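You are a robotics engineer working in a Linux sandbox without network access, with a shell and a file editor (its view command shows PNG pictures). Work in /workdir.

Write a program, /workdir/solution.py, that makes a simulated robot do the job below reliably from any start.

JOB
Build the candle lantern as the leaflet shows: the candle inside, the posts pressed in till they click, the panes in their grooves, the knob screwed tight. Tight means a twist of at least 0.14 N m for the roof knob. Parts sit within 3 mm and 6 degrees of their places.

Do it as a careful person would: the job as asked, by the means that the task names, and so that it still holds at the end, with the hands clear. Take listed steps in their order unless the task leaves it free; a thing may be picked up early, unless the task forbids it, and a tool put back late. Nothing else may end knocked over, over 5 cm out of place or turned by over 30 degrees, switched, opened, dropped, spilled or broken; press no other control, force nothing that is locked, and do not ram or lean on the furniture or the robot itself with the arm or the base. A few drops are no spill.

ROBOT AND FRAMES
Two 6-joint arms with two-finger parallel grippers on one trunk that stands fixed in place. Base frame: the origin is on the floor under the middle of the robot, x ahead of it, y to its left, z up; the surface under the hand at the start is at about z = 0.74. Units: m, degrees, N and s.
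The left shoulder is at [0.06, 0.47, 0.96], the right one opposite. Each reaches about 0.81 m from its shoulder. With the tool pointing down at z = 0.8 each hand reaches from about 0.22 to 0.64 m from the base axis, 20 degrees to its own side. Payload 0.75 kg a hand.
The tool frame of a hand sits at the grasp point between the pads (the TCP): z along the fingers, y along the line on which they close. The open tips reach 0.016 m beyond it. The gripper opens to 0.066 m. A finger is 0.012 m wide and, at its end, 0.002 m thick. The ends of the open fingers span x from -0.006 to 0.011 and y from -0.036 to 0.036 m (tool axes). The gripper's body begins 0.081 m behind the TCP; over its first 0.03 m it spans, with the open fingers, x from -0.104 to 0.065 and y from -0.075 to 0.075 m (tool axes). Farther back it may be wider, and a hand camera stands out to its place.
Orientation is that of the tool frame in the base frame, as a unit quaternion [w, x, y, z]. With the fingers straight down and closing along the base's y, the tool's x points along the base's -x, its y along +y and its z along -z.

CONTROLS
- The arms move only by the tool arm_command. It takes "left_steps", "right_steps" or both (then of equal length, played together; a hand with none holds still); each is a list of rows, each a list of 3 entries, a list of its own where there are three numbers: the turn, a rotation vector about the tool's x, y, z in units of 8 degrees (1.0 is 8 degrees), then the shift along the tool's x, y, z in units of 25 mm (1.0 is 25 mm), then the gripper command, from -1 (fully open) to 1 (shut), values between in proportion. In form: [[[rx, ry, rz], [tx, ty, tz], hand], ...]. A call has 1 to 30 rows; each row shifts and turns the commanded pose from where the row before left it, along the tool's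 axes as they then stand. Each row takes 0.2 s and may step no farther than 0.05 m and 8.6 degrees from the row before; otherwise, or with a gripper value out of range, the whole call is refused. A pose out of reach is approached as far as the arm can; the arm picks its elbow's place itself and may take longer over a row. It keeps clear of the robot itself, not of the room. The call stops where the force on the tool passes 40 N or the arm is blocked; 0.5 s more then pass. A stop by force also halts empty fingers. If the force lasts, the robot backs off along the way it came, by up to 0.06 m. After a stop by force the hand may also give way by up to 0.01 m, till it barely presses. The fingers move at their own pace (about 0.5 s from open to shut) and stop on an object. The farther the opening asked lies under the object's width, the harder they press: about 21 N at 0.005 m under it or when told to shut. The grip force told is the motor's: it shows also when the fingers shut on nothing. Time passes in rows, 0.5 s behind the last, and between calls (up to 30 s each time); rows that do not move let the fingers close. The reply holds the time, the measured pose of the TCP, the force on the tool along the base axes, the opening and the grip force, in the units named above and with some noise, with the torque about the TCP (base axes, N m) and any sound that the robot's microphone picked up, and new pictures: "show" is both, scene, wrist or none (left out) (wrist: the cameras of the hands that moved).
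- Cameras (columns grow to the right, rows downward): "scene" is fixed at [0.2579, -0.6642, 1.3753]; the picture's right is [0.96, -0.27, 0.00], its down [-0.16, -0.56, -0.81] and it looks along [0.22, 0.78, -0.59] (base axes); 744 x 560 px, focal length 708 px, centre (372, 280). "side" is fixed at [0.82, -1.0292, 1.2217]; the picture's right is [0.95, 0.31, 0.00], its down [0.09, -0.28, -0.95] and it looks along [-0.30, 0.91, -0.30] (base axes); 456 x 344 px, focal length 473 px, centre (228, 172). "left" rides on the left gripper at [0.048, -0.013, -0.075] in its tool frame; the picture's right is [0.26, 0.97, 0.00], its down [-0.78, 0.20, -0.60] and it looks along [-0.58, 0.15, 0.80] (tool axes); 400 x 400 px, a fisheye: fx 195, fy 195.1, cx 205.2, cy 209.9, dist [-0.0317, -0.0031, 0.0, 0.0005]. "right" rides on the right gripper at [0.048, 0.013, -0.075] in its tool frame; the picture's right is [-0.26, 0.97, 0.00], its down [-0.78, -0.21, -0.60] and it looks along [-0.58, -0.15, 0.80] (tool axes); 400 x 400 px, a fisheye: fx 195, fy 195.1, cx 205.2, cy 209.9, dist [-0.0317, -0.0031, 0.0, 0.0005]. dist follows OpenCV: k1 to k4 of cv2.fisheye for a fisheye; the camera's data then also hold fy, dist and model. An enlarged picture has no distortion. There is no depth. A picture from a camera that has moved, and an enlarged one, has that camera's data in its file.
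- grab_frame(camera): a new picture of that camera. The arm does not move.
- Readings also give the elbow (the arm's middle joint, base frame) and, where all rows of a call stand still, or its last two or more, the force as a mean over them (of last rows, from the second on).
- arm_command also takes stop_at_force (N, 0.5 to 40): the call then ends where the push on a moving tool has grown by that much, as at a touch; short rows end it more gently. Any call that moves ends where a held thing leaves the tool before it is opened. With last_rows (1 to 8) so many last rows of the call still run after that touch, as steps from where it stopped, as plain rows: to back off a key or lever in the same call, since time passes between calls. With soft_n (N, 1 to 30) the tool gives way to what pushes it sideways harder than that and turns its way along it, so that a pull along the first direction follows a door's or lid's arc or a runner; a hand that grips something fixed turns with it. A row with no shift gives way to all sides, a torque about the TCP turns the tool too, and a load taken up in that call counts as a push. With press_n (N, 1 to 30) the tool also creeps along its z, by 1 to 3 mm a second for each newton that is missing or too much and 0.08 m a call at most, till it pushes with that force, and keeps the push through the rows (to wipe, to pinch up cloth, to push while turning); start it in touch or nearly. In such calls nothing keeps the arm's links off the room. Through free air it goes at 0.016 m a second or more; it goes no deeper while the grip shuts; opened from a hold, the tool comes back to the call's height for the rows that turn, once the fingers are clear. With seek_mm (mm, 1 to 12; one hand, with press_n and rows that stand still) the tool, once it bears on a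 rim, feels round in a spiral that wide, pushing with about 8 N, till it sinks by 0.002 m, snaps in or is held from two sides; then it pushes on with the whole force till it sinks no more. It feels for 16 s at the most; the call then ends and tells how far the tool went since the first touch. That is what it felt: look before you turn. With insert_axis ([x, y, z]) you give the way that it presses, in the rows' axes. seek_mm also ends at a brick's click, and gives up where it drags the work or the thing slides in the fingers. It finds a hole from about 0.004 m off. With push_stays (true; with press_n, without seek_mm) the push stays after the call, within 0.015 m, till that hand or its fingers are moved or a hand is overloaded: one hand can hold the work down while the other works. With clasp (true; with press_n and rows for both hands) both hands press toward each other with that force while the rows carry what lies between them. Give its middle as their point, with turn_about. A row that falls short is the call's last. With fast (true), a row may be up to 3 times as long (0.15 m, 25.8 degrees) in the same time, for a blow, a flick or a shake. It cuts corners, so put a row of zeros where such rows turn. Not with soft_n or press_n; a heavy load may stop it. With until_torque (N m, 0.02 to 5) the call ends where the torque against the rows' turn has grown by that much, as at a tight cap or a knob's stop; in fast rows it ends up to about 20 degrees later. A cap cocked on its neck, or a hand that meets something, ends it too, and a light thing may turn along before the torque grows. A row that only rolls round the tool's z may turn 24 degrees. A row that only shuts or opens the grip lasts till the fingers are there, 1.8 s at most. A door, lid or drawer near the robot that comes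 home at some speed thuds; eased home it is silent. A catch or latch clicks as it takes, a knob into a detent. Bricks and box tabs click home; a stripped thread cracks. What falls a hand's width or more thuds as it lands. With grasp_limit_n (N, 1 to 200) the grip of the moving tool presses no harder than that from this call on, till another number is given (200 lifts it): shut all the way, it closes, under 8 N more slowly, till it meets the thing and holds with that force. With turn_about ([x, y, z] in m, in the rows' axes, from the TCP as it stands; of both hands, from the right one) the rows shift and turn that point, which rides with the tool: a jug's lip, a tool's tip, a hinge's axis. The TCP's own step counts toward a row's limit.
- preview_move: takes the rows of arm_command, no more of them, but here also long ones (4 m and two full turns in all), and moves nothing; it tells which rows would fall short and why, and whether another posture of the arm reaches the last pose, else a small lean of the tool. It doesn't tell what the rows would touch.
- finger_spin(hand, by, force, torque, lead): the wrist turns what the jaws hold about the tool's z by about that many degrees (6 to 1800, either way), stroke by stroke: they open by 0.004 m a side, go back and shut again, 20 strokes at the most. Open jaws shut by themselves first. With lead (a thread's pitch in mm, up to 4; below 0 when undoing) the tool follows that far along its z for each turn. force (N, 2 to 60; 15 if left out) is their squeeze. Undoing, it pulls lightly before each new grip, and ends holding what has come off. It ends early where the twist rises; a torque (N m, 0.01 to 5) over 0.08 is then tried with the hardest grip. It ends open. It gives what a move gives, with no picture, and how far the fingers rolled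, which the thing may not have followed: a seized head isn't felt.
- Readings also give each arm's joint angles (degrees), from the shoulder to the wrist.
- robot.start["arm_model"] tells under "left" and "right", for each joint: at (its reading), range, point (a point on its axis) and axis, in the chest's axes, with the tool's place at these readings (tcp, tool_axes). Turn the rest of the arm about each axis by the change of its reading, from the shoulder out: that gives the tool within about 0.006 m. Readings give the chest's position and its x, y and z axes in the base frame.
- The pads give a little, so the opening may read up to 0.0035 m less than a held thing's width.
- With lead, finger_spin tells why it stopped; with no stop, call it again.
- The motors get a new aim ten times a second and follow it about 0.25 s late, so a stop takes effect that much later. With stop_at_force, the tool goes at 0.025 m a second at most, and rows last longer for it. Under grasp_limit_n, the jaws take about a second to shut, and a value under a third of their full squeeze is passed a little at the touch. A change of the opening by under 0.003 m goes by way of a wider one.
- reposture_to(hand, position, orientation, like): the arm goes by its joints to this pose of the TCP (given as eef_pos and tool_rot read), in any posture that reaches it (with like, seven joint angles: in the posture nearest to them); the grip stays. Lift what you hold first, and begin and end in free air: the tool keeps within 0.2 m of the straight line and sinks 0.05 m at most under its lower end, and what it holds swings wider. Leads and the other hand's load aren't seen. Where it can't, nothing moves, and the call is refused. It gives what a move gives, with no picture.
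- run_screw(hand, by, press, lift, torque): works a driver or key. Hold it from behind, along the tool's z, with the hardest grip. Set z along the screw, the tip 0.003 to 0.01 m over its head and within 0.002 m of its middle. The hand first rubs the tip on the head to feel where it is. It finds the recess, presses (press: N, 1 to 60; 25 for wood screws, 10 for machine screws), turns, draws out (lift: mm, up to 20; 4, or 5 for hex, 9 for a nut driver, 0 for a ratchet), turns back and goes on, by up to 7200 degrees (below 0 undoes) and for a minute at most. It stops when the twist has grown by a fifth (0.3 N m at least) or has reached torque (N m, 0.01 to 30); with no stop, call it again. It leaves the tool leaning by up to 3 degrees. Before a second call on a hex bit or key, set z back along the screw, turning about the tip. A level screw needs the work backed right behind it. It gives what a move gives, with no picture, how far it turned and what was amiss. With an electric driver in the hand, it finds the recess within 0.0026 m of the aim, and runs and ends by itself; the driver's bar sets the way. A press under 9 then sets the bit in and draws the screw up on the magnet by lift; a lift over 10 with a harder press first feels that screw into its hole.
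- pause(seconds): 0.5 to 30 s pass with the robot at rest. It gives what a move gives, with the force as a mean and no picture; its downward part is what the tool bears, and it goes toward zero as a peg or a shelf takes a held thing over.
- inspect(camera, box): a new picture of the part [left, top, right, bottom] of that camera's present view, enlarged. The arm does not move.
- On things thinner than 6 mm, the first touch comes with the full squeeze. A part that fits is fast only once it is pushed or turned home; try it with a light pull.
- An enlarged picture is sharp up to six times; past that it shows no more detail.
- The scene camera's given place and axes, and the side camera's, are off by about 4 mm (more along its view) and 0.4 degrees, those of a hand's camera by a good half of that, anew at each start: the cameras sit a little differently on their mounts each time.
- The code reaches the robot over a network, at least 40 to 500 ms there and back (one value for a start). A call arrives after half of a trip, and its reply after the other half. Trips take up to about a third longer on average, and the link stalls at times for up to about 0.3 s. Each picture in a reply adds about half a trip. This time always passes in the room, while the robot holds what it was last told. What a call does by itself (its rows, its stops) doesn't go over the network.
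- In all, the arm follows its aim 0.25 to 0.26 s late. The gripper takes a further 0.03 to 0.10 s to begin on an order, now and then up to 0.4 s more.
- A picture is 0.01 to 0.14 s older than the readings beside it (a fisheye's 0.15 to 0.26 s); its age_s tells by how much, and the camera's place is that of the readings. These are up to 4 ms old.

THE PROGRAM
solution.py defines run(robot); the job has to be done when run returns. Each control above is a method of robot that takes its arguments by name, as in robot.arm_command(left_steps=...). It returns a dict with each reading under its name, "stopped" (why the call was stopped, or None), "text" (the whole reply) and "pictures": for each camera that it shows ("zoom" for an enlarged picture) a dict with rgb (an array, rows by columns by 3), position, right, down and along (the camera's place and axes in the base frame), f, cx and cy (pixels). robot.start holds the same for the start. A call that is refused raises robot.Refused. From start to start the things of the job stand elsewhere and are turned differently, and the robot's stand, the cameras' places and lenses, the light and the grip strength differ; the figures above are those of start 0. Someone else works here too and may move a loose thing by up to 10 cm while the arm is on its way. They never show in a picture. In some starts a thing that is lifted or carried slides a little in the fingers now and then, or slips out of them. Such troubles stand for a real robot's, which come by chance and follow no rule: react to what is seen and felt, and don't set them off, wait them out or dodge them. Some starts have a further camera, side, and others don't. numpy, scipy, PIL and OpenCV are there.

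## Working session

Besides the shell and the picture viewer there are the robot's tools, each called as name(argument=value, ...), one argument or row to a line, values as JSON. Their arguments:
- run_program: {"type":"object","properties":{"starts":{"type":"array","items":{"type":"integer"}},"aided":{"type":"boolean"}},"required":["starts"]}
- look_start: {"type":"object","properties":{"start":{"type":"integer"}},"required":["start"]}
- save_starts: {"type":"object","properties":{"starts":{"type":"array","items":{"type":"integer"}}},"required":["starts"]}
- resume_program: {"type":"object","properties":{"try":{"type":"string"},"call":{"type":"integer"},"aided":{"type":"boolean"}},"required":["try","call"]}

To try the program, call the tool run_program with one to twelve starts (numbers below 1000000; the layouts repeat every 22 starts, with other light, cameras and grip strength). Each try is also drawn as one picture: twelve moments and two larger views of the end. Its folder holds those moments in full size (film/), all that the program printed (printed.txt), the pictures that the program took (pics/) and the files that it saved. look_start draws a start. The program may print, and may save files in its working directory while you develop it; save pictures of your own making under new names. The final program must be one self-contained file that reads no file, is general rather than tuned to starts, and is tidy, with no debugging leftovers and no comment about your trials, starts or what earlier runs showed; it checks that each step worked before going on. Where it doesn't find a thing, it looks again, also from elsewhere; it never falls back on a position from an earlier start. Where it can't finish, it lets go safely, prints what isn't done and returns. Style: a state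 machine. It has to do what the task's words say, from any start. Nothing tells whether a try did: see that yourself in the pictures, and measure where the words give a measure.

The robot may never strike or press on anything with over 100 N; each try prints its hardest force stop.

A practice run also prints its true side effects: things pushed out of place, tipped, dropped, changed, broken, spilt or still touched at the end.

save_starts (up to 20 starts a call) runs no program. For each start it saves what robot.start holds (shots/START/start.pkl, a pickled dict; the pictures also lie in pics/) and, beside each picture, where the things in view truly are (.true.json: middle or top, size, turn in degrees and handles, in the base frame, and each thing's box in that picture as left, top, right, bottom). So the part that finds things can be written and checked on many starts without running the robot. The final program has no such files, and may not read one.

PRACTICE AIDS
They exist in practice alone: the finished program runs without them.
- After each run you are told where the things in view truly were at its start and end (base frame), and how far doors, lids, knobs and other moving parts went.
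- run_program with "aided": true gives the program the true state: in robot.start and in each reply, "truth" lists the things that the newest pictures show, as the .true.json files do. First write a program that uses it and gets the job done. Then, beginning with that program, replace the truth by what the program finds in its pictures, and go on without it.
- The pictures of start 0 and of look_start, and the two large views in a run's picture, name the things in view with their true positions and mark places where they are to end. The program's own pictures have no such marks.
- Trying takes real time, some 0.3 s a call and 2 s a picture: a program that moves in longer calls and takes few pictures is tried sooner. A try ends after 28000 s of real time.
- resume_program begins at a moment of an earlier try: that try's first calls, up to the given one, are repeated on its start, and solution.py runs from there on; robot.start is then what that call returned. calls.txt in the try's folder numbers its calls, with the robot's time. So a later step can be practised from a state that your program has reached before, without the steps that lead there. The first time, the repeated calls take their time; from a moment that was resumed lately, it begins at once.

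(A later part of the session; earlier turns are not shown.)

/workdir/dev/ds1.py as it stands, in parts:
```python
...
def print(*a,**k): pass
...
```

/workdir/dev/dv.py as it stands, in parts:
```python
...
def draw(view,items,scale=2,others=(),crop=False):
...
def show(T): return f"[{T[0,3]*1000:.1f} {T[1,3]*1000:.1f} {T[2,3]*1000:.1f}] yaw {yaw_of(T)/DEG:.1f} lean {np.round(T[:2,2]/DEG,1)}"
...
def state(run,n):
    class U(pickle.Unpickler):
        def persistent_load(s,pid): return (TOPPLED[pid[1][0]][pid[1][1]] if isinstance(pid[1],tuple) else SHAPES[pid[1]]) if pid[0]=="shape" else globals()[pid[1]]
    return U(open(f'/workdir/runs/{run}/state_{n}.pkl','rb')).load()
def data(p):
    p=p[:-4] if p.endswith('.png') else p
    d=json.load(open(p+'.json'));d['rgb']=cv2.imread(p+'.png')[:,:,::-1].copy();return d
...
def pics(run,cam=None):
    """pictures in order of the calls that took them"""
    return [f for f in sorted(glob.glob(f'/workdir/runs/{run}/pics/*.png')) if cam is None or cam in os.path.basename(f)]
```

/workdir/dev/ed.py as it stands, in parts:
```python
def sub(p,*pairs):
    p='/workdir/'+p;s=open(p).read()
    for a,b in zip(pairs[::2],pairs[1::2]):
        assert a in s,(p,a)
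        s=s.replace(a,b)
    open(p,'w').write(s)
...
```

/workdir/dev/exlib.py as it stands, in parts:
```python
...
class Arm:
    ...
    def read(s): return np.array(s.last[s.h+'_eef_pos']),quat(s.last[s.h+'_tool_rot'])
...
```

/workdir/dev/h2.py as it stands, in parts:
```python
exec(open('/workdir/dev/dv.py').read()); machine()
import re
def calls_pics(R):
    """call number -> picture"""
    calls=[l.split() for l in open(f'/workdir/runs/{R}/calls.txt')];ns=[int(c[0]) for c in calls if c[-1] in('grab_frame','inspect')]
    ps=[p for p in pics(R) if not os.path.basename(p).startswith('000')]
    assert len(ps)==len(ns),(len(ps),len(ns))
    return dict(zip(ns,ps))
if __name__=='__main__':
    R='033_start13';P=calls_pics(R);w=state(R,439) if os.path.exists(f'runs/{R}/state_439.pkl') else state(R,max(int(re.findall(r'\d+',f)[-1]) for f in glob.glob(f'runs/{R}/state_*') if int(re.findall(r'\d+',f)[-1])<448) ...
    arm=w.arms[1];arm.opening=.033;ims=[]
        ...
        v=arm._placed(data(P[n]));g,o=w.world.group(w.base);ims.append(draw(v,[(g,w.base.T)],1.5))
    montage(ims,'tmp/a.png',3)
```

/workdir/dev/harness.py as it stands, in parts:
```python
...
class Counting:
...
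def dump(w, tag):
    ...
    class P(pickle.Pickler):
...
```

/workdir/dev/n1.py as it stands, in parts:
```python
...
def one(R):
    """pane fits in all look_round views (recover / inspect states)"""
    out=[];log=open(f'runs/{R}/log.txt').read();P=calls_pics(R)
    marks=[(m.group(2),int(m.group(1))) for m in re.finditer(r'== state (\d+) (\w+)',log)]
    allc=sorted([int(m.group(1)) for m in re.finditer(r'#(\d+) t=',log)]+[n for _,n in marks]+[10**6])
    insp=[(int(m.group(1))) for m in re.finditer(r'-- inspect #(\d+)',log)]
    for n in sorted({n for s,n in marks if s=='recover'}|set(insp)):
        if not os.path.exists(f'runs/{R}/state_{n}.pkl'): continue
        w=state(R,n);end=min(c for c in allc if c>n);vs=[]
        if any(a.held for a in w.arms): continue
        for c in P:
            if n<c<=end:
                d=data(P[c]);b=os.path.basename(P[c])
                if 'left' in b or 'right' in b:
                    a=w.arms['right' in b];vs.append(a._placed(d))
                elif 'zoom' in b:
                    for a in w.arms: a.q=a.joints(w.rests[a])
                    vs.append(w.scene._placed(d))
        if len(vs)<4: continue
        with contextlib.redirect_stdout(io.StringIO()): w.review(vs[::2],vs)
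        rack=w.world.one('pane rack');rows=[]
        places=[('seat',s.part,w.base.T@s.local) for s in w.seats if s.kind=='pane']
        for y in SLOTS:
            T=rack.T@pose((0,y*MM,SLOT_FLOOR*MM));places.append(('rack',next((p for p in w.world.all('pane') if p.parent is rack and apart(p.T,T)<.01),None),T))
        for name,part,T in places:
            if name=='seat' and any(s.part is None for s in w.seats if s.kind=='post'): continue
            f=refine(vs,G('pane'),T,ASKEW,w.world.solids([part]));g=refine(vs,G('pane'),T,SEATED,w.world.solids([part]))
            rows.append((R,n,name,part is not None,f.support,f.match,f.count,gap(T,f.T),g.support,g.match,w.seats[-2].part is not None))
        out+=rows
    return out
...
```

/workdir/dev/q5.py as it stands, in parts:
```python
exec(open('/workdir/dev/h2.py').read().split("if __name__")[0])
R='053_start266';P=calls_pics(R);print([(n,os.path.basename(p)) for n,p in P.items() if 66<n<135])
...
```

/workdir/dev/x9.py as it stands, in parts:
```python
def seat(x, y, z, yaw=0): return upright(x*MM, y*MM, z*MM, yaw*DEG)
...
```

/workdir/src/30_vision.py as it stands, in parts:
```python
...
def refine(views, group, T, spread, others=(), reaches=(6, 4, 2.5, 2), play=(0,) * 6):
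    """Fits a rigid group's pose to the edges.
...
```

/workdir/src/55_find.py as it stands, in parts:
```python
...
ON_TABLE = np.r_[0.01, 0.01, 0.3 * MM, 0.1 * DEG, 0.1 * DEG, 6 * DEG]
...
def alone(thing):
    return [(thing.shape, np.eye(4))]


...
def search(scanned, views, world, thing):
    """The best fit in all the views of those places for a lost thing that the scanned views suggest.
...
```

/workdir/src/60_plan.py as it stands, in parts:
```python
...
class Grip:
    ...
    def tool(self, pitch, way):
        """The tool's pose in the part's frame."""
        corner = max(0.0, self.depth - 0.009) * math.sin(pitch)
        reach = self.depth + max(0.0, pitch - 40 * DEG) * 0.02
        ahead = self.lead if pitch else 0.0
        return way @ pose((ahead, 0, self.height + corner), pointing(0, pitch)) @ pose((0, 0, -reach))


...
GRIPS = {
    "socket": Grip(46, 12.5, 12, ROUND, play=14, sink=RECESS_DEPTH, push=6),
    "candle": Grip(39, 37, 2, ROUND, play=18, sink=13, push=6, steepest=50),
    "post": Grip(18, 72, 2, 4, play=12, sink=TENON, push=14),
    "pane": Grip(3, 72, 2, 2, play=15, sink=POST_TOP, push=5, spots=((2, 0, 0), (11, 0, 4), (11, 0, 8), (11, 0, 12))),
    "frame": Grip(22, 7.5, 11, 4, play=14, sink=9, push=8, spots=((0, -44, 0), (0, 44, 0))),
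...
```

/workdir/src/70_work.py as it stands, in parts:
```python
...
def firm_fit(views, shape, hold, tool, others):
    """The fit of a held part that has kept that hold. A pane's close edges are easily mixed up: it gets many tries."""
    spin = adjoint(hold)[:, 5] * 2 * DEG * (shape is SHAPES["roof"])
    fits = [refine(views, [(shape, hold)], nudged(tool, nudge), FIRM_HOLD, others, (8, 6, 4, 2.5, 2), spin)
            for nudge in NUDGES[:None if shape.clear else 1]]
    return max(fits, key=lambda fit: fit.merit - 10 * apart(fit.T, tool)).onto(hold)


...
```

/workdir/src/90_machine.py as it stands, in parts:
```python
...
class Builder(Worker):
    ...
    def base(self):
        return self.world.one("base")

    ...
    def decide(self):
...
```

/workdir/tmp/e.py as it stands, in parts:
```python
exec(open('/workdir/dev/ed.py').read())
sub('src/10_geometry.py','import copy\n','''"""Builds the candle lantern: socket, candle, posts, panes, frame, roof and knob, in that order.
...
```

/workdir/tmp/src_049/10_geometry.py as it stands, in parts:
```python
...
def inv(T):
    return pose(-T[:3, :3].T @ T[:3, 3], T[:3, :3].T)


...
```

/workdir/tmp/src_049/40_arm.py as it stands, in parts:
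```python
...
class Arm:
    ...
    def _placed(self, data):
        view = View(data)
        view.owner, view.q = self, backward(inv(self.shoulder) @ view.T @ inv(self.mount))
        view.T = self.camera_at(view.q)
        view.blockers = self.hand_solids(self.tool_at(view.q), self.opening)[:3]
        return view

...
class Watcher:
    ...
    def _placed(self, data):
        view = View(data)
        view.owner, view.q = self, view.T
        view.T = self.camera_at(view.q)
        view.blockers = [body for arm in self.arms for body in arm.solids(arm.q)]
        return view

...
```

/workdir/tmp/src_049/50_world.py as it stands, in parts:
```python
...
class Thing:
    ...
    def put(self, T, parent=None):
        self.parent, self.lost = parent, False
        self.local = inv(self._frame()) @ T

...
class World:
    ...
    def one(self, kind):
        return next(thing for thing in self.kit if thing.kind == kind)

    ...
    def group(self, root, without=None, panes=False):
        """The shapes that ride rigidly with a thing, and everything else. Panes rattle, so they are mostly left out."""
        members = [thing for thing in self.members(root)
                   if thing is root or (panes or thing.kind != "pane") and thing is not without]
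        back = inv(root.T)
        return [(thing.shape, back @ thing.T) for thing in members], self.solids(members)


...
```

```bash
cd /workdir && python3 - <<'E'
import glob,re,os
for f in sorted(glob.glob('runs/04[3689]_*/log.txt')+glob.glob('runs/05*/log.txt')):
    L=open(f).read().splitlines();last=None
    for i,l in enumerate(L):
        m=re.match(r'\s+plan (\w+)',l)
        if m:last=m.group(1)
        if re.match(r'(carry|fetch|align|insert): .*(left the tool|left the fingers)',l):
            st=[x.strip() for x in L[i:i+40] if x.strip().startswith(('find '+last,'stance'))][:5]
            print(f[5:-8],last,l[:6],st)
E
grep -n "" runs/053_start285/log.txt | grep -A400 "plan frame seat" | grep -v "settle\|review\|other" | cut -c1-150 | head -120
```

```text
046_start110 knob carry: ['find knob [(0.54, None), (0.42, None), (0.1, None), (0.11, None)]', 'stance 0 (0.94, -4)', 'stance 90 (0.81, -28)', 'stance 61 (0.9, 133)', 'stance 180 (1.47, 0)']
046_start131 frame carry: ['find frame [(0.71, None), (0.13, None), (0.61, None)]']
048_start236 socket carry: ['find socket [(0.82, None), (0.08, None), (0.16, None)]']
049_start245 frame carry: ["find frame [(0.75, None), (0.18, None), (0.22, 'base')]"]
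050_start257 knob align: ['find knob [(0.33, None), (0.36, None), (0.12, None), (0.58, None)]', 'stance 0 (1.63, -119)', 'stance 90 (0.8, -30)', 'stance 61 (0.85, -147)', 'stance 180 (0.86, -119)']
050_start257 knob carry: ["find knob [(0.65, None), (0.65, None), (0.55, None), (0.22, 'base')]", 'stance 0 (1.51, 0)', 'stance 90 (0.72, 28)', 'stance 61 (0.88, 133)', 'stance 180 (1.05, 0)']
053_start266 socket carry: ["find socket [(0.76, None), (0.14, None), (0.34, 'base')]"]
053_start278 frame carry: ["find frame [(0.76, None), (0.7, None), (0.26, 'base')]"]
053_start280 knob fetch: ['find knob [(0.71, None), (0.46, None), (0.64, None), (0.09, None)]', 'stance 0 (1.58, 0)', 'stance 90 (0.82, -34)', 'stance 61 (0.93, 105)', 'stance 180 (0.98, -2)']
053_start282 knob carry: ["find knob [(0.64, None), (0.53, None), (0.58, None), (0.26, 'base')]", 'stance 0 (1.55, 0)', 'stance 90 (0.73, 137)', 'stance 61 (0.82, -115)', 'stance 180 (1.09, 0)']
053_start286 frame carry: ["find frame [(0.73, None), (0.1, None), (0.24, 'base')]"]
053_start286 roof fetch: ["find roof [(0.72, None), (0.65, None), (0.36, 'base')]"]
053_start287 socket carry: ["find socket [(0.77, None), (0.62, None), (0.42, 'base')]"]
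053_start288 knob carry: ['find knob [(0.45, None), (0.46, None), (0.12, None), (0.12, None)]', 'stance 0 (0.9, -3)', 'stance 90 (1.18, -21)', 'stance 61 (1.15, 158)', 'stance 180 (1.14, -3)']
514:  plan frame seat 0.99 left [467.7 459.2 758.5] yaw 0.0 lean [0. 0.] -> [394.0 102.8 884.5] yaw 0.0 lean [0. 0.]
515:  track frame 0.9 0.66 212 [-1.4  -0.89  0.75] [-0.01 -0.    0.06]
519:  pinch frame miss [ 0.4  0.3 -0.4] opening 21.0
520:  hold 0.92 0.64 148 [ 0.27  0.48 -1.45] [0.05 0.13 0.04] 21.0
521:-- carry #508 t=962.5
522:-- align #509 t=968.6
523:  track base 0.72 0.45 270 [-0.27 -0.86  0.03] [ 0.01 -0.01 -0.18]
524:  hold 0.95 0.67 148 [-0.23  0.18 -1.48] [ 0.06 -0.07 -0.05] 21.0
526:  track base 0.79 0.5 246 [ 0.01  0.12 -0.04] [-0.   -0.03 -0.12]
527:  hold 0.94 0.72 149 [ 0.27  0.35 -1.43] [ 0.11 -0.06 -0.03] 21.0
530:  aligned 0.41 [-0.35 -0.04  0.18] off [ 0.33  0.14 14.82] [-0.15 -0.03  0.05]
531:-- insert #516 t=976.2
532:  lower 0.0 push None: [ 1.1  -0.27  9.81] [-0.34 -0.51 -0.01] [-0.3  0.9  7.9] 21.0
533:  lower 0.0 push 8: [ 1.91 -0.43  9.25] [-0.43 -0.75  0.1 ] [-1.6  3.2 21.5] 21.0
534:retry: frame 1
535:-- align #519 t=983.2
536:  track base 0.73 0.47 229 [-0.3  -0.28  0.14] [-0.01  0.01  3.83]
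537:  hold 0.93 0.7 149 [ 0.3   0.32 -2.  ] [0.27 0.44 0.03] 21.0
538:  track base 0.69 0.44 236 [-0.38  0.25  0.09] [-0.    0.01  0.81]
539:  hold 0.93 0.7 149 [ 0.26  0.26 -2.11] [0.25 0.35 0.04] 21.0
541:  aligned 0.45 [-0.02  0.02 -0.16] off [ 0.02 -0.02 15.16] [-0.02 -0.13  0.29]
542:-- insert #524 t=988.5
543:  lower 0.0 push None: [ 2.33 -1.39  8.45] [-0.56 -0.72  0.22] [-1.3  1.4  4.1] 21.0
544:  lower 0.0 push 8: [ 2.45 -0.95  5.76] [-0.58 -0.6   0.2 ] [-3.4  3.4 13.8] 21.3
545:retry: frame 2
546:-- align #527 t=995.6
547:  track base 0.66 0.42 238 [-0.09 -1.78  0.04] [-0.01  0.01 -0.76]
548:  hold 0.49 0.48 162 [-0.57  1.39  0.3 ] [-0.17  0.82  0.97] 21.0
549:   slid? 0.77 0.62 [-0.96  0.13 -5.34] [0.75 7.25 0.16]
550:  easiest 1 (np.float64(0.9895294073468988), 0)
551:  track base 0.82 0.52 393 [1.61 3.24 0.08] [-0.03  0.05 -3.43]
552:  hold 0.85 0.71 149 [0.13 0.23 0.82] [ 0.32 -0.1   0.03] 21.0
554:  track base 0.84 0.54 258 [-0.7  -0.4   0.09] [0.03 0.   0.12]
555:  hold 0.86 0.68 150 [-0.06 -0.07  0.67] [ 0.33 -0.09  0.06] 21.0
557:  aligned 0.47 [-0.11  0.18 -0.61] off [ 0.93 -2.2  15.61] [-0.16 -0.03 -0.21]
558:-- insert #535 t=1004.7
559:  lower 0.0 push None: [ 3.31 -3.41 11.41] [-0.18 -0.85 -0.26] [-3.1  2.4 11.2] 21.0
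560:  lower 0.0 push 8: [ 2.97 -3.03  1.52] [-0.03 -0.35 -0.17] [-1.   0.4 15.3] 19.7
561:  lower -5.0 push 8: [ 3.46 -3.13  1.43] [-0.22 -0.84 -0.09] [-0.3  0.7 20. ] 19.7
562:-- release #538 t=1012.9
563:  track base 0.74 0.42 431 [0.09 0.12 0.02] [ 0.03 -0.02  0.13]
564:  seated 0.5 222 [-2.92 -1.58  2.83] [5.4  3.12 0.17] match 0.33
565:release: the frame does not sit right
566:== state 542 recover t=1017.2 cpu=107
572:  seek frame 0.51 1253 [ 3.64 -1.53  5.53] [1.37 2.29 1.36]
573:audit: the frame is out of its seat
574:  search frame 0.36/0.32 [460.2 -308.1 740.3] yaw 1.1 lean [-0. -0.]
575:  seek frame 0.51 1253 [ 3.64 -1.53  5.53] [1.37 2.29 1.36]
576:  find frame [(0.36, None), (0.68, 'base')]
577:== state 561 decide t=1056.8 cpu=114
578:-- fetch #561 t=1056.8
579:  plan frame seat 0.99 left [397.3 97.6 893.5] yaw 75.8 lean [0.5 0.3] -> [394.6 102.8 884.5] yaw -26.6 lean [0. 0.]
580:  track base 0.82 0.56 560 [0.3  0.8  0.71] [-0.02  0.03  0.23]
582:  pinch frame miss [-0.5  0.5  0.3] opening 21.1
583:  hold 0.95 0.69 148 [ 0.07  0.21 -1.5 ] [0.31 0.37 0.15] 21.1
584:-- carry #571 t=1085.2
585:-- align #572 t=1087.5
586:  track base 0.78 0.46 247 [-0.27 -1.23 -0.01] [ 0.   -0.02 -0.41]
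587:  hold 0.92 0.68 143 [ 0.18  0.55 -1.34] [0.25 0.48 0.12] 21.1
589:  track base 0.77 0.45 239 [-0.68  0.21 -0.  ] [ 0.01 -0.02  0.45]
590:  hold 0.95 0.7 152 [ 0.15 -0.03 -1.35] [0.34 0.4  0.11] 21.1
593:  aligned 0.28 [-0.44  0.06 -0.43] off [ 0.44  0.07 15.43] [ 0.01 -0.12 -0.17]
594:-- insert #579 t=1095.0
595:  lower 0.0 push None: [ 1.1  -0.61 10.25] [-0.41 -0.63 -0.01] [-6.7  7.9  5.3] 21.1
596:  lower 0.0 push 8: [ 1.59 -0.79 10.  ] [-0.51 -0.75 -0.13] [-4.5  5.1 22.3] 21.1
597:retry: frame 1
598:-- align #582 t=1102.1
599:  track base 0.73 0.42 234 [ 0.27 -0.74 -0.01] [ 0.   -0.02 -0.39]
600:  hold 0.91 0.69 157 [-0.    0.59 -1.27] [0.25 0.75 0.07] 21.1
602:  track base 0.78 0.48 253 [-0.    1.17  0.04] [ 0.   -0.02  0.24]
603:  hold 0.92 0.7 158 [ 0.28  0.51 -1.27] [0.28 0.67 0.09] 21.1
609:  aligned 0.91 [-1.63  1.66 -1.49] off [ 2.05 -1.11 16.49] [-0.11 -0.22  0.  ]
610:-- insert #592 t=1113.5
611:  lower 0.0 push None: [ 1.48 -0.62  9.94] [-0.41 -0.82 -0.08] [-3.3  2.2  7.3] 21.1
612:  lower 0.0 push 8: [ 1.79 -0.77  9.7 ] [-0.52 -0.83 -0.1 ] [-0.6  1.4 21.9] 21.1
613:retry: frame 2
614:-- align #595 t=1120.6
615:  track base 0.68 0.44 234 [-0.28 -1.33  0.  ] [ 0.   -0.02 -0.  ]
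616:  hold 0.91 0.7 155 [ 0.15  0.28 -1.28] [0.32 0.91 0.08] 21.1
618:  track base 0.79 0.48 247 [0.19 0.7  0.03] [ 0.   -0.02  0.01]
619:  hold 0.93 0.7 154 [ 0.1   0.45 -1.64] [0.36 0.85 0.08] 21.1
623:  aligned 0.76 [ 0.29 -0.    1.36] off [ 0.52 -2.13 13.64] [ 0.14  0.1  -0.  ]
624:-- insert #603 t=1129.2
625:  lower 0.0 push None: [ 2.33 -3.11 10.06] [-0.14 -0.5  -0.05] [-0.5 -1.2  9.8] 21.1
626:  lower 0.0 push 8: [ 2.51 -3.28  9.82] [-0.45 -0.87 -0.21] [-1.5  0.5 22.6] 21.1
627:retry: frame 3
628:-- align #606 t=1136.2
629:  track base 0.8 0.48 259 [-0.23 -0.74  0.01] [-0.   -0.02 -0.01]
630:  hold 0.92 0.7 156 [ 0.06  0.43 -1.61] [0.31 1.01 0.04] 21.1
632:  track base 0.78 0.49 254 [ 0.23  0.1  -0.06] [-0.01 -0.02 -0.16]
633:  hold 0.92 0.71 156 [ 0.41  0.66 -1.69] [0.31 0.99 0.05] 21.1
637:  aligned 0.26 [ 0.03  0.38 -1.75] off [ 0.9   1.68 16.75] [-0.01 -0.09 -0.05]
638:-- insert #614 t=1144.8
639:  lower 0.0 push None: [2.74 0.99 9.64] [-0.41 -0.7  -0.12] [-6.5  7.3  5.2] 21.1
640:  lower 0.0 push 8: [3.36 0.71 9.29] [-0.51 -0.83 -0.13] [-1.3  0.8 22.8] 21.1
641:retry: frame 4
642:-- align #617 t=1151.9
643:  track base 0.78 0.48 337 [-0.34 -0.63 -0.02] [-0.01  0.01 -0.18]
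644:  hold 0.92 0.71 155 [ 0.05  0.43 -1.85] [ 0.34  1.02 -0.  ] 21.1
646:  track base 0.75 0.44 249 [0.22 1.94 0.1 ] [ 0.01 -0.01  0.67]
647:  hold 0.95 0.69 155 [ 0.51  0.68 -1.67] [0.33 1.02 0.05] 21.1
653:  aligned 1.44 [-0.06  0.19  0.23] off [-1.89 -1.09 14.77] [-0.05  0.01  0.02]
654:  track base 0.73 0.46 219 [ 0.38 -0.99  0.01] [ 0.   -0.02 -0.52]
655:  hold 0.9 0.7 155 [ 0.2   0.72 -1.75] [0.31 1.04 0.01] 21.1
659:  aligned 0.74 [-0.03 -0.27 -0.07] off [-2.04 -0.67 15.07] [ 0.1   0.06 -0.1 ]
660:-- insert #632 t=1169.2
661:  lower 0.0 push None: [-0.6  -1.41  9.72] [-0.42 -0.56 -0.17] [-4.1  5.1  4.8] 21.1
662:  lower 0.0 push 8: [-0.06 -1.58  9.11] [-0.25 -1.01 -0.18] [-6.5  6.3 19.9] 21.1
663:retry: frame 5
664:-- align #635 t=1176.4
665:  track base 0.73 0.45 248 [0.53 2.34 0.07] [ 0.01 -0.01  0.47]
666:  hold 0.92 0.69 152 [ 0.73  0.61 -1.95] [0.4  1.25 0.04] 21.1
668:  track base 0.78 0.45 237 [-0.72 -2.59 -0.01] [ 0.01 -0.02 -0.69]
669:  hold 0.94 0.71 151 [ 0.29  0.59 -1.73] [ 0.43  1.25 -0.05] 21.1
670:  aligned 2.19 [ 0.48  0.06 -1.08] off [ 1.66 -0.87 16.08] [ 0.02 -0.06 -0.04]
671:  track base 0.75 0.5 251 [ 0.11 -1.03 -0.14] [-0.02 -0.02 -0.64]
672:  hold 0.92 0.71 152 [ 0.17  0.44 -1.97] [0.35 1.23 0.01] 21.1
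674:  aligned 0.98 [-0.24 -0.02 -1.18] off [ 2.33 -0.54 16.18] [ 0.23 -0.16  0.09]
675:-- insert #643 t=1183.8
676:  lower 0.0 push None: [ 3.72 -0.95  9.55] [-0.3  -0.67  0.01] [ 2.2 -2.2 11.4] 21.1
```

```bash
cd /workdir && grep -n "" runs/053_start285/log.txt | sed -n '676,1100p' | grep "plan\|retry\|lower 0.0 push 8\|seated\|^[0-9]*:[a-z]\|pinch\|find" | cut -c1-170 | head -70; for f in runs/04[689]_*/log.txt runs/05[03]*/log.txt; do n=$(grep -c "retry: frame" $f); [ $n -gt 0 ] && echo $f $n $(grep "plan frame seat" $f | head -1 | cut -c1-140); done
```

```text
677:  lower 0.0 push 8: [ 4.08 -1.18  9.22] [-0.41 -0.68  0.  ] [-0.8  2.4 21.9] 21.1
678:retry: frame 6
689:  lower 0.0 push 8: [1.23 0.52 9.17] [-0.54 -0.96 -0.18] [-1.7  1.9 20.6] 21.1
690:retry: frame 7
709:  lower 0.0 push 8: [ 2.07 -3.26  9.02] [-0.45 -0.77 -0.11] [-0.6  1.4 20.5] 21.1
710:retry: frame 8
711:insert: the frame does not go in
736:  lower 0.0 push 8: [-0.07  0.05  0.53] [-0.01  0.06  0.13] [-4.7  5.2  5.2] 21.1
739:  seated 0.89 211 [ 0.33 -0.58  1.53] [-0.21  0.46  0.22] match 0.73
742:  plan frame seat 0.99 left [396.7 97.8 893.5] yaw 75.9 lean [0.5 0.3] -> [394.0 103.0 884.5] yaw 0.0 lean [0. 0.]
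745:  pinch frame miss [0.5 0.4 0.3] opening 21.2
761:  lower 0.0 push 8: [ 1.64 -1.12  9.65] [-0.53 -0.92 -0.06] [-1.3  2.6 21.9] 21.2
762:retry: frame 1
771:  lower 0.0 push 8: [ 1.87 -0.67  9.18] [-0.28 -0.88 -0.14] [-4.2  6.1 20.5] 21.2
772:retry: frame 2
797:  lower 0.0 push 8: [ 3.36 -2.88  9.19] [-0.38 -0.72 -0.05] [-0.4  1.5 22.7] 21.2
798:retry: frame 3
821:  lower 0.0 push 8: [2.84 0.95 9.06] [-0.27 -0.76 -0.08] [-1.2  2.1 21.6] 21.2
822:retry: frame 4
836:  lower 0.0 push 8: [-0.65 -1.48  1.47] [-0.02 -0.25 -0.07] [-2.1  3.  15.6] 21.2
839:  seated 0.58 218 [-0.69 -0.2   1.87] [ 5.64  4.92 -0.24] match 0.51
840:release: the frame does not sit right
848:audit: the frame is out of its seat
851:  find frame [(0.35, None), (0.68, 'base')]
854:  plan frame seat 0.99 left [393.9 100.0 894.3] yaw -129.3 lean [-0.   0.1] -> [393.8 102.9 884.5] yaw 0.0 lean [0. 0.]
859:  pinch frame miss [ 0.3 -1.5  4.5] opening 21.2
875:  lower 0.0 push 8: [ 1.66 -0.27  3.18] [-0.2  -0.56  0.39] [ 0.6 -0.3 16.7] 21.2
878:  seated 0.57 221 [-0.47  1.03  1.75] [5.38 5.32 2.04] match 0.51
879:release: the frame does not sit right
887:audit: the frame is out of its seat
890:  find frame [(0.33, None), (0.67, 'base')]
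893:  plan frame seat 0.99 left [394.7 101.1 894.1] yaw 96.9 lean [0.6 0.5] -> [394.3 103.1 884.5] yaw 0.0 lean [0. 0.]
897:  pinch frame miss [-0.7 -0.1 -0.8] opening 21.5
909:  lower 0.0 push 8: [ 2.13 -1.27  9.9 ] [-0.31 -1.01 -0.15] [-5.3  6.7 21.8] 21.5
910:retry: frame 1
923:  lower 0.0 push 8: [ 1.26 -0.51  4.29] [-0.41 -0.48 -0.08] [ 0.1  0.3 16.3] 21.5
924:retry: frame 2
951:  lower 0.0 push 8: [ 3.3  -4.11 10.57] [-0.68 -1.01 -0.19] [-2.2  2.9 22.3] 21.1
956:  seated 0.38 212 [ 2.39 -3.26  0.92] [-5.6  -3.43  0.78] match 0.28
957:release: the frame does not sit right
965:audit: the frame is out of its seat
968:  find frame [(0.35, None), (0.66, 'base')]
971:  plan frame seat 0.99 left [396.3 95.4 894.0] yaw 27.2 lean [-0.2 -0. ] -> [393.9 102.5 884.5] yaw 0.0 lean [0. 0.]
976:  pinch frame miss [-0.3 -0.1  1.8] opening 21.2
987:  lower 0.0 push 8: [ 1.41 -0.95  9.42] [-0.48 -0.6   0.03] [-6.4  6.9 19.4] 21.2
988:retry: frame 1
1000:  lower 0.0 push 8: [ 1.53 -0.79  4.41] [-0.24 -0.23  0.03] [-5.2  5.9 16.8] 21.4
1001:retry: frame 2
1016:  lower 0.0 push 8: [ 3.26 -3.23  4.64] [-0.49 -0.7  -0.09] [ 0.6 -0.3 14.6] 21.0
1018:retry: frame 3
1032:  lower 0.0 push 8: [0.13 0.79 0.12] [ 0.1  -0.05 -0.07] [ 1.6 -3.1  6.6] 19.6
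1036:  seated 0.91 237 [0.11 1.13 0.89] [ 0.14 -0.2  -0.01] match 0.72
1041:  plan roof seat 0.7 left [571.5 98.3 792.9] yaw -20.6 lean [ 26.8 -10.1] -> [377.3 62.5 923.9] yaw -17.1 lean [27.4 -8.4]
1045:  pinch roof miss [-0.2 -0.4  0.9] opening 32.7
1061:  seated 0.88 290 [ 0.42 -1.8   0.18] [-0.01 -0.05  0.09] match 0.68
1064:  plan knob table 0.36 left [695.0 237.7 761.4] yaw -18.6 lean [27.2 -9.1] -> [595.4 396.9 761.4] yaw -58.6 lean [ 14.9 -24.4]
1068:  pinch knob miss [ 0.1 -0.1  1.3] opening 25.7
1079:  plan knob seat 0.91 left [598.0 395.9 762.5] yaw -166.0 lean [0. 0.] -> [381.1 61.3 948.5] yaw 180.0 lean [0. 0.]
1083:  pinch knob miss [-0.4 -0.3  0.5] opening 26.1
runs/046_start113/log.txt 1 plan frame seat 0.97 right [434.9 -151.8 758.5] yaw 0.0 lean [0. 0.] -> [327.5 9.0 884.5] yaw 0.0 lean [0. 0.]
runs/046_start116/log.txt 1 plan frame seat 0.67 right [403.5 -152.0 758.0] yaw 98.4 lean [-4.2 28.3] -> [385.7 98.4 884.0] yaw 75.2 lean [ 7.3 27.7]
runs/046_start117/log.txt 1 plan frame seat 1.0 right [452.0 -240.2 758.5] yaw 0.0 lean [0. 0.] -> [373.3 -24.3 884.5] yaw 0.0 lean [0. 0.]
runs/046_start120/log.txt 1 plan frame seat 0.8 right [338.6 -42.2 758.5] yaw 12.7 lean [19.1 4.3] -> [340.8 78.3 884.5] yaw 85.7 lean [ 1.5 19.5]
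runs/049_start251/log.txt 1 plan frame seat 0.99 right [479.2 -226.2 758.5] yaw 3.6 lean [0. 0.] -> [367.5 -16.2 884.5] yaw 0.0 lean [0. 0.]
runs/049_start254/log.txt 1 plan frame seat 0.65 right [397.1 -154.9 758.0] yaw -9.1 lean [28.3 -4.5] -> [377.3 79.8 884.0] yaw 102.3 lean [-6.1 28. ]
runs/050_start245/log.txt 1 plan frame seat 0.97 right [436.1 -152.0 758.5] yaw 180.0 lean [0. 0.] -> [348.5 6.3 884.5] yaw 90.0 lean [0. 0.]
runs/053_start279/log.txt 2 plan frame seat 0.81 right [471.6 -123.0 758.5] yaw 8.9 lean [19.4 3. ] -> [331.6 60.8 884.5] yaw 83.3 lean [ 2.3 19.5]
runs/053_start283/log.txt 1 plan frame seat 0.98 right [403.4 -138.0 758.5] yaw -76.0 lean [0. 0.] -> [284.3 5.6 884.5] yaw 0.0 lean [0. 0.]
runs/053_start285/log.txt 19 plan frame seat 0.99 left [467.7 459.2 758.5] yaw 0.0 lean [0. 0.] -> [394.0 102.8 884.5] yaw 0.0 lean [0. 0.]
```

```bash
cd /workdir && python3 - <<'E'
exec(open('/workdir/dev/ed.py').read())
sub('dev/dv.py',"sorted(glob.glob(f'/workdir/runs/{run}/pics/*.png'))","sorted(glob.glob(f'/workdir/runs/{run}/pics/*.png'),key=lambda f:int(os.path.basename(f).split('_')[0]))")
E
cat > dev/q6.py <<'E'
exec(open('/workdir/dev/h2.py').read().split("if __name__")[0])
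R='053_start285';P=calls_pics(R);print([(n,os.path.basename(p)) for n,p in P.items() if 500<n<520])
ns=sorted(int(re.findall(r'\d+',f)[-1]) for f in glob.glob(f'runs/{R}/state_*'));print([n for n in ns if 480<n<570])
w=state(R,[n for n in ns if n<509][-1]);arm=w.arms[0];arm.opening=.021
print(show(w.base.T))
n=[n for n in P if 509<n<516][-1]
v=arm._placed(data(P[n]));fr=w.world.one('frame');arm.q=v.q
hold=inv(GRIPS['frame'].tool(0,GRIPS['frame'].ways[1]))
best=None
for way in GRIPS['frame'].ways:
    hold=inv(GRIPS['frame'].tool(0,way))
    f=firm_fit([v],fr.shape,hold,arm.tool,[])
    if best is None or f.merit>best.merit:best=f
fr.put(best.T,arm)
g,o=w.world.group(w.base)
fit=refine([v],g,w.base.T,ON_TABLE,o);print(fit.support,fit.match,show(fit.T),show(best.T))
a=draw(v,[(g,fit.T),(alone(fr),fr.T)],3,others=[]);b=draw(v,[],3)
cv2.imwrite('tmp/a.png',np.hstack([a[150:1000,200:1000],b[150:1000,200:1000]]))
E
python3 dev/q6.py; grep -n "def post_shape" -A22 src/20_shapes.py; grep -n "def frame_shape" -A18 src/20_shapes.py; grep -n "def group" -A16 src/50_world.py; grep "^left\|^right" -A1 runs/053_start285/log.txt
```

```text
[(501, '545_left.png'), (508, '552_left.png'), (510, '554_left.png'), (513, '557_left.png')]
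[499, 542, 561]
[381.2 60.7 740.0] yaw 73.1 lean [0. 0.]
0.7969653784893954 0.49713510895481045 [381.9 60.2 740.0] yaw 72.8 lean [-0. -0.] [382.7 59.8 886.7] yaw -17.1 lean [-0.2  0.2]
166:def post_shape():
167-    s = Shape(4.0)
168-    for sx, sy in CORNERS:
169-        s.line((9 * sx, 9 * sy, 0), (9 * sx, 9 * sy, POST_TOP), trim=3)
170-        s.block(3.4, 3.4, 0, POST_TOP, (5.6 * sx, 5.6 * sy))
171-        for a, b in ((9, 2.2), (2.2, 9)):
172-            s.line((a * sx, b * sy, 0), (a * sx, b * sy, POST_TOP - 8), trim=3)
173-        for z, inner in ((0, 2.2), (POST_TOP, 3.4)):
174-            s.line((9 * sx, inner * sy, z), (9 * sx, 9 * sy, z), spacing=1.5)
175-            s.line((inner * sx, 9 * sy, z), (9 * sx, 9 * sy, z), spacing=1.5)
176-    s.block(5, 5, 0, POST_TOP)
177-    s.flank(3, POST_TOP + 1.5, POST_TOP + 6.5)
178-    return s
179-
180-
181-def pane_shape():
182-    """The pane stands along x; y is through the glass."""
183-    s = Shape(2.0, clear=True)
184-    corners = [(38.5, 0), (38.5, 100), (-38.5, 100), (-38.5, 0)]
185-    for (x0, z0), (x1, z1) in zip(corners, corners[1:] + corners[:1]):
186-        s.line((x0, -1.5, z0), (x0, 1.5, z0), trim=0.8, spacing=0.35)
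187-        for y in (-1.5, 1.5):
188-            s.line((x0, y, z0), (x1, y, z1), trim=1.5)
193:def frame_shape():
194-    s = Shape(3.5)
195-    for z, weight in ((FRAME_TOP, 1.0), (0, 0.5)):
196-        s.rectangle(55, 55, z, trim=6, weight=weight)
197-        s.rectangle(33, 33, z, trim=2, weight=weight)
198-    for sx, sy in CORNERS:
199-        s.circle(3.7, FRAME_TOP, (sx * POST_SPAN, sy * POST_SPAN))
200-    for side in (-44, 44):
201-        s.block(11, 52, 0, FRAME_TOP, (side, 0))
202-        s.block(52, 11, 0, FRAME_TOP, (0, side))
203-    return s
204-
205-
206-def roof_shape():
207-    s = Shape(3.5)
208-    eaves, ridge = SPIGOT + 3.5, 33.5
209-    s.rectangle(58, 58, eaves, trim=3)
210-    s.rectangle(58, 58, SPIGOT, trim=3, weight=0.5)
211-    s.rectangle(19.7, 19.7, ridge, trim=3, weight=0.4)
78:    def group(self, root, without=None, panes=False):
79-        """The shapes that ride rigidly with a thing, and everything else. Panes rattle, so they are mostly left out."""
80-        members = [thing for thing in self.members(root)
81-                   if thing is root or (panes or thing.kind != "pane") and thing is not without]
82-        back = inv(root.T)
83-        return [(thing.shape, back @ thing.T) for thing in members], self.solids(members)
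84-
85-
86-def place_of(T):
87-    return np.array([T[0, 3], T[1, 3], yaw_of(T)])
88-
89-
90-def on_table(place):
91-    return upright(place[0], place[1], TABLE, place[2])
92-
93-
94-def box_distances(places, shape, points):
left [-0.7  0.2 -0.   2.6  2.  -2.2  0.5 -1.   3.   0.1  0.  -0.   2.9  1.5  0.1  0.   0.1 -0. ]
right [-0.2 -0.2  0.1  0.9  1.8  5.3  2.2 -1.   0.8  0.2  0.1 -0.   1.7 -0.7  2.  -0.   0.   0.1]
  edge 0.292 0.84 0.3
```

View /workdir/tmp/a.png

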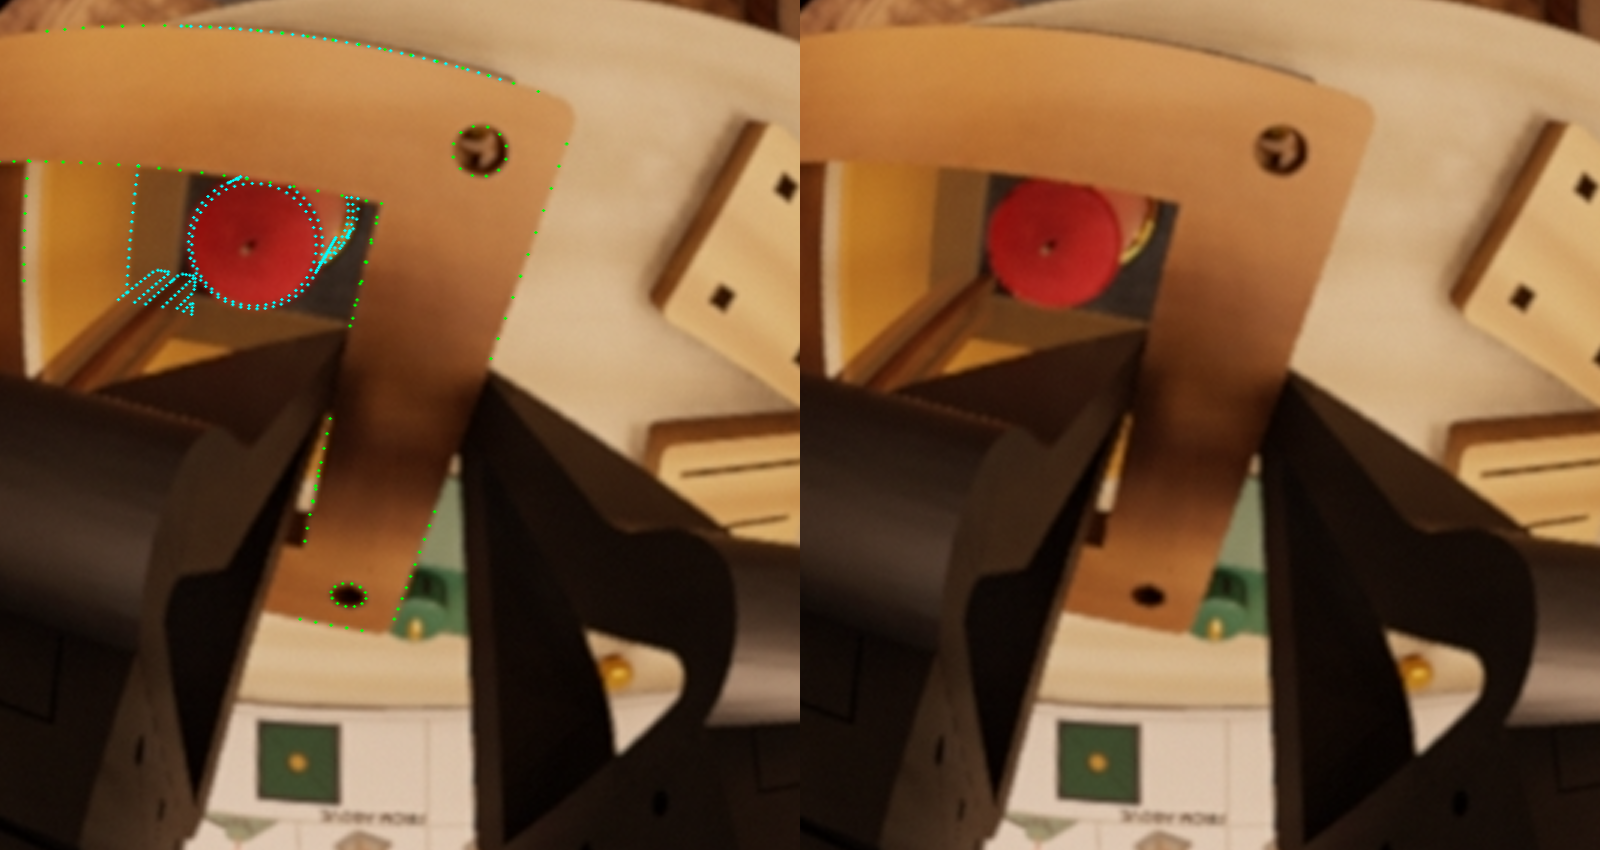

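```bash
cd /workdir && python3 - <<'E'
import glob,re,numpy as np
for kind in('frame','roof'):
    offs=[];retries=0;n=0;rows=[]
    for f in sorted(glob.glob('runs/04[689]_*/log.txt')+glob.glob('runs/05[03]*/log.txt')):
        t=open(f).read()
        if f'plan {kind} seat' not in t: continue
        s=t[t.rindex(f'plan {kind} seat') if kind=='roof' else t.index(f'plan {kind} seat'):]
        s=s[:s.index('seated')] if 'seated' in s else s
        n+=1;r=s.count('retry: '+kind);retries+=r>0
        m=re.findall(r'lower 0.0 push None: \[([^\]]*)\]',s)
        tr=re.findall(r'track base (\S+) (\S+) (\d+)',s)
        lean=re.search(r'lean \[([^\]]*)\]',s).group(1)
        if m:
            v=np.array(m[0].split(),float)
            if r==0: offs.append(v)
            if kind=='frame': rows.append((round(np.hypot(*np.array(lean.split(),float))),float(tr[1][1]) if len(tr)>1 else 0,r,round(np.hypot(*v[:2]),1)))
    offs=np.array(offs);print(kind,n,'with retries',retries,'first lower |xy| pct',np.percentile(np.hypot(*offs[:,:2].T),[25,50,75,90]).round(2),'z',np.percentile(offs[:,2],[25,50,75,90]).round(1))
    if rows:
        for p in sorted(set(r[0] for r in rows)): print(p,[(r[1],r[2]) for r in rows if r[0]==p])
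E
cat src/30_vision.py | sed -n 75,218p
```

```text
frame 58 with retries 10 first lower |xy| pct [0.36 0.6  0.8  1.1 ] z [0.8 1.4 3.  6.4]
0 [(0.49, 0), (0.47, 1), (0.42, 1), (0.51, 0), (0.52, 0), (0.48, 0), (0.49, 0), (0.54, 0), (0.55, 0), (0.5, 0), (0.48, 0), (0.52, 1), (0.47, 1), (0.49, 0), (0.43, 0), (0.54, 0), (0.59, 0), (0.49, 0), (0.51, 0), (0.58, 0), (0.47, 0), (0.54, 1), (0.54, 0), (0.5, 2), (0.46, 0)]
10 [(0.5, 0), (0.58, 0), (0.5, 0), (0.54, 0), (0.46, 0)]
20 [(0.54, 0), (0.58, 1), (0.55, 0), (0.56, 0), (0.54, 0), (0.57, 0), (0.55, 0), (0.52, 0), (0.52, 0), (0.57, 0), (0.55, 2), (0.48, 0), (0.56, 0)]
29 [(0.57, 0), (0.55, 1), (0.56, 0), (0.53, 0), (0.57, 0), (0.57, 0), (0.47, 0), (0.44, 0), (0.56, 0), (0.56, 1), (0.55, 0), (0.41, 0), (0.57, 0), (0.43, 0)]
roof 57 with retries 2 first lower |xy| pct [0.68 0.97 1.49 2.07] z [0.6 1.  3.1 4.9]
        for k, (shape, where) in enumerate(placed + [body for body in others if not body[0].clear] + view.blockers):
            back = inv(where)
            keep[keep] = ~shape.hides(apply(back, world[keep]), apply(back, eye), margin * (k >= len(placed)))
        self._keep(keep)
        self.lay(T)
        self._keep(self.stretch > 0.2 * view.f[0] / np.linalg.norm(apply(T, self.points) - eye, axis=1))
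        self.lay(T)

    def _keep(self, keep):
        self.points, self.tangents, self.weights, self.ids = (
            a[keep] for a in (self.points, self.tangents, self.weights, self.ids))

    def __len__(self):
        return len(self.points)

    def at(self, T):
        return self.view.project(apply(T, self.points))

    def lay(self, T):
        self.pixels = self.at(T)
        along = self.view.project(apply(T, self.points + self.tangents * 1e-4)) - self.pixels
        self.stretch = np.linalg.norm(along, axis=1) / 1e-4
        self.along = along / np.maximum(self.stretch, 1e-9)[:, None] / 1e-4
        self.normals = self.along[:, ::-1] * (1, -1)

    def crowding(self, limit=2.5):
        """True where another edge runs alongside within so many pixels, so that the two blur together."""
        pairs = cKDTree(self.pixels).query_pairs(10, output_type="ndarray")
        a, b = pairs.T
        close = ((self.ids[a] != self.ids[b]) & (np.abs((self.along[a] * self.along[b]).sum(1)) > 0.95)
                 & (np.abs(((self.pixels[a] - self.pixels[b]) * self.normals[a]).sum(1)) < limit))
        crowded = np.zeros(len(self), bool)
        crowded[a[close]] = crowded[b[close]] = True
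        return crowded

    def scores(self, poses, blur):
        """How well the picture's edges match the outline at each of the poses, from 0 to 1."""
        if len(self) < 5:
            return np.zeros(len(poses))
        every = slice(None, None, 1 + len(self) // 260)
        local = inv(self.view.T) @ np.asarray(poses)
        pixels = self.view.pixels(self.points[every] @ local[:, :3, :3].transpose(0, 2, 1) + local[:, None, :3, 3])
        u = np.clip(np.rint(pixels[..., 0]).astype(int), 0, self.view.width - 1)
        v = np.clip(np.rint(pixels[..., 1]).astype(int), 0, self.view.height - 1)
        s = self.view.slopes(blur)[v, u]
        nx, ny = self.normals[every].T
        across = np.maximum(s[..., 0] * nx * nx + 2 * s[..., 1] * nx * ny + s[..., 2] * ny * ny, 0)
        total = s[..., 0] + s[..., 2] + 1e-6
        size = np.sqrt(across)
        return (size / (size + 6) * (across / total) ** 3) @ self.weights[every] / self.weights[every].sum()

    def find_edges(self, reach, floor=2.0):
        """For each point, the offsets along its normal and the strengths of the clearest edges nearby."""
        steps = np.arange(-reach - 1.5, reach + 1.6, 0.5)
        line = self.pixels[:, None] + steps[:, None] * self.normals[:, None]
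        profile = 0
        for side in (-1.5, 0, 1.5):
            grid = (line + side * self.along[:, None]).astype(np.float32)
            profile = profile + cv2.remap(self.view.tone, grid, None, cv2.INTER_CUBIC,
                                          borderMode=cv2.BORDER_REPLICATE) / 3
        slope = np.linalg.norm(profile[:, 2:] - profile[:, :-2], axis=2)
        before, here, after = slope[:, :-2], slope[:, 1:-1], slope[:, 2:]
        peak = (here >= before) & (here > after) & (here > floor)
        offsets = steps[2:-2] + 0.25 * (after - before) / np.maximum(2 * here - before - after, 1e-6)
        strengths = np.where(peak, here, 0)
        best = np.argsort(-strengths, axis=1)[:, :4]
        return np.take_along_axis(offsets, best, 1), np.take_along_axis(strengths, best, 1)


class Evidence:
    """The picture's edges near an outline, and the step toward them that they ask of the group."""

    def __init__(self, outline, reach):
        self.outline = outline
        self.weights = outline.weights * np.where(outline.crowding(), 0.3, 1.0)
        self.offsets, self.strengths = outline.find_edges(reach)

    def weigh(self, T, width):
        """Gives the information, the pull, and the weight of the points that lie on an edge."""
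        o = self.outline
        camera = inv(o.view.T) @ T
        local = apply(camera, o.points)
        now = o.view.pixels(local)
        across = np.stack([((o.view.pixels(local + axis * 1e-5) - now) * o.normals).sum(1) / 1e-5
                           for axis in camera[:3, :3].T], axis=1)
        J = np.hstack([across, np.cross(o.points, across)])
        misses = self.offsets - ((now - o.pixels) * o.normals).sum(1)[:, None]
        likely = self.strengths / (self.strengths + 8) * np.exp(-0.5 * (misses / width) ** 2)
        share = likely / (likely.sum(1, keepdims=True) + 0.06) * self.weights[:, None] * EDGE_TRUST
        hits = self.weights @ ((np.abs(misses) < 1.0) & (self.strengths > 0)).any(1)
        return J.T @ (J * share.sum(1)[:, None]), J.T @ (share * misses).sum(1), hits


class Fit:
    """A fitted pose, the number of outline points in view, the share of them on edges, and how clear these are."""

    def __init__(self, T, count=0, support=0.0, match=0.0):
        self.T, self.count, self.support, self.match = T, count, support, match

    @property
    def merit(self):
        return self.support + self.match

    def onto(self, local):
        """The same fit, as the pose of a body that lies at local in the fitted group."""
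        return Fit(self.T @ local, self.count, self.support, self.match)


def refine(views, group, T, spread, others=(), reaches=(6, 4, 2.5, 2), play=(0,) * 6):
    """Fits a rigid group's pose to the edges.

    spread: how far it may lie from T along each of its own axes; play: a step that it may take besides.
    """
    prior, stiffness = T, np.linalg.inv(np.diag(np.square(spread)) + np.outer(play, play))
    for reach in reaches:
        outlines = [Outline(view, group, T, others) for view in views]
        found = [Evidence(outline, reach) for outline in outlines if len(outline) >= 5]
        if not found:
            return Fit(T)
        for width in WIDTHS * reach:
            information, pull, hits = (sum(column) for column in zip(*(e.weigh(T, width) for e in found)))
            T = nudged(T, np.linalg.solve(information + stiffness, pull + stiffness @ gap(T, prior)))
    return Fit(T, sum(len(e.weights) for e in found), hits / sum(e.weights.sum() for e in found),
               mean_scores(outlines, [T], 1)[0])


def mean_scores(outlines, poses, blur, least=1):
    """The outlines' scores, weighed by their lengths; points short of the least number count as misses."""
    return sum(o.scores(poses, blur) * len(o) for o in outlines) / max(sum(len(o) for o in outlines), least)


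def sweep(views, group, T, radius, step, yaws=(0.0,), others=(), blur=1.5):
    """The best match of the outline among level shifts and turns of T, and its score."""
    span = np.arange(-radius, radius + 1e-9, step)
    shifts = np.array([(x, y, 0) for x in span for y in span if math.hypot(x, y) < radius + step / 2])
    best = (-1.0, T)
    for yaw in yaws:
        start = pose(T[:3, 3], rot_z(yaw) @ T[:3, :3])
        poses = np.repeat(start[None], len(shifts), axis=0)
        poses[:, :3, 3] += shifts
        scores = mean_scores([Outline(view, group, start, others) for view in views], poses, blur)
        if scores.max() > best[0]:
            best = (scores.max(), poses[scores.argmax()])
    return best[1], best[0]
```

```bash
cd /workdir && sed -n 58,76p src/30_vision.py && cat > dev/q7.py <<'E'
exec(open('/workdir/dev/h2.py').read().split("if __name__")[0])
import io,contextlib
data_=[]
for r in sorted(glob.glob('runs/04[689]_*')+glob.glob('runs/05[03]*')):
    R=os.path.basename(r)
    if not os.path.exists(r+'/log.txt'): continue
    t=open(r+'/log.txt').read()
    if 'plan frame seat' not in t: continue
    i=t.index('plan frame seat');n0=int(re.findall(r'== state (\d+)',t[:i])[-1]);s=t[i:]
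    if 'seated' not in s: continue
    s=s[:s.index('seated')]
    if '== state' in s: continue
    try:
        w=state(R,n0)
        if not hasattr(w.world,'clutter'): w.world.clutter=np.zeros((0,2))
        with contextlib.redirect_stdout(io.StringIO()): w.decide()
    except Exception as e: print(R,e);continue
    job=w.job
    if not job or not job.seat or job.seat.kind!='frame': continue
    P=calls_pics(R);a0=int(re.search(r'-- align #(\d+)',s).group(1));a1=int(re.search(r'-- insert #(\d+)',s).group(1));rel=int(re.search(r'-- release #(\d+)',s).group(1))
    if job.arm.name not in P[[n for n in P if n>a0][0]]: continue
    data_.append((R,n0,[P[n] for n in P if a0<n<=a1],P[[n for n in P if n>rel][0]],s.count('retry')))
pickle.dump(data_,open('tmp/frame_cases.pkl','wb'));print(len(data_))
E
timeout 560 python3 dev/q7.py
```

```text
        return self._slopes[blur]


class Outline:
    """The edge points of some bodies that a view shows, in the frame of the group that they form."""

    def __init__(self, view, group, T, others=(), margin=0.0):
        eye = view.T[:3, 3]
        placed = [(shape, T @ local) for shape, local in group]
        columns = []
        for k, (shape, local) in enumerate(group):
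            points, tangents, weights, ids = shape.samples(apply(inv(T @ local), eye))
            columns.append((apply(local, points), tangents @ local[:3, :3].T, weights, ids + 10000 * k))
        self.view = view
        self.points, self.tangents, self.weights, self.ids = (np.concatenate(c) for c in zip(*columns))
        world = apply(T, self.points)
        keep = view.shows(view.project(world)) & (apply(inv(view.T), world)[:, 2] > 0.01)
        for k, (shape, where) in enumerate(placed + [body for body in others if not body[0].clear] + view.blockers):
            back = inv(where)
50
```

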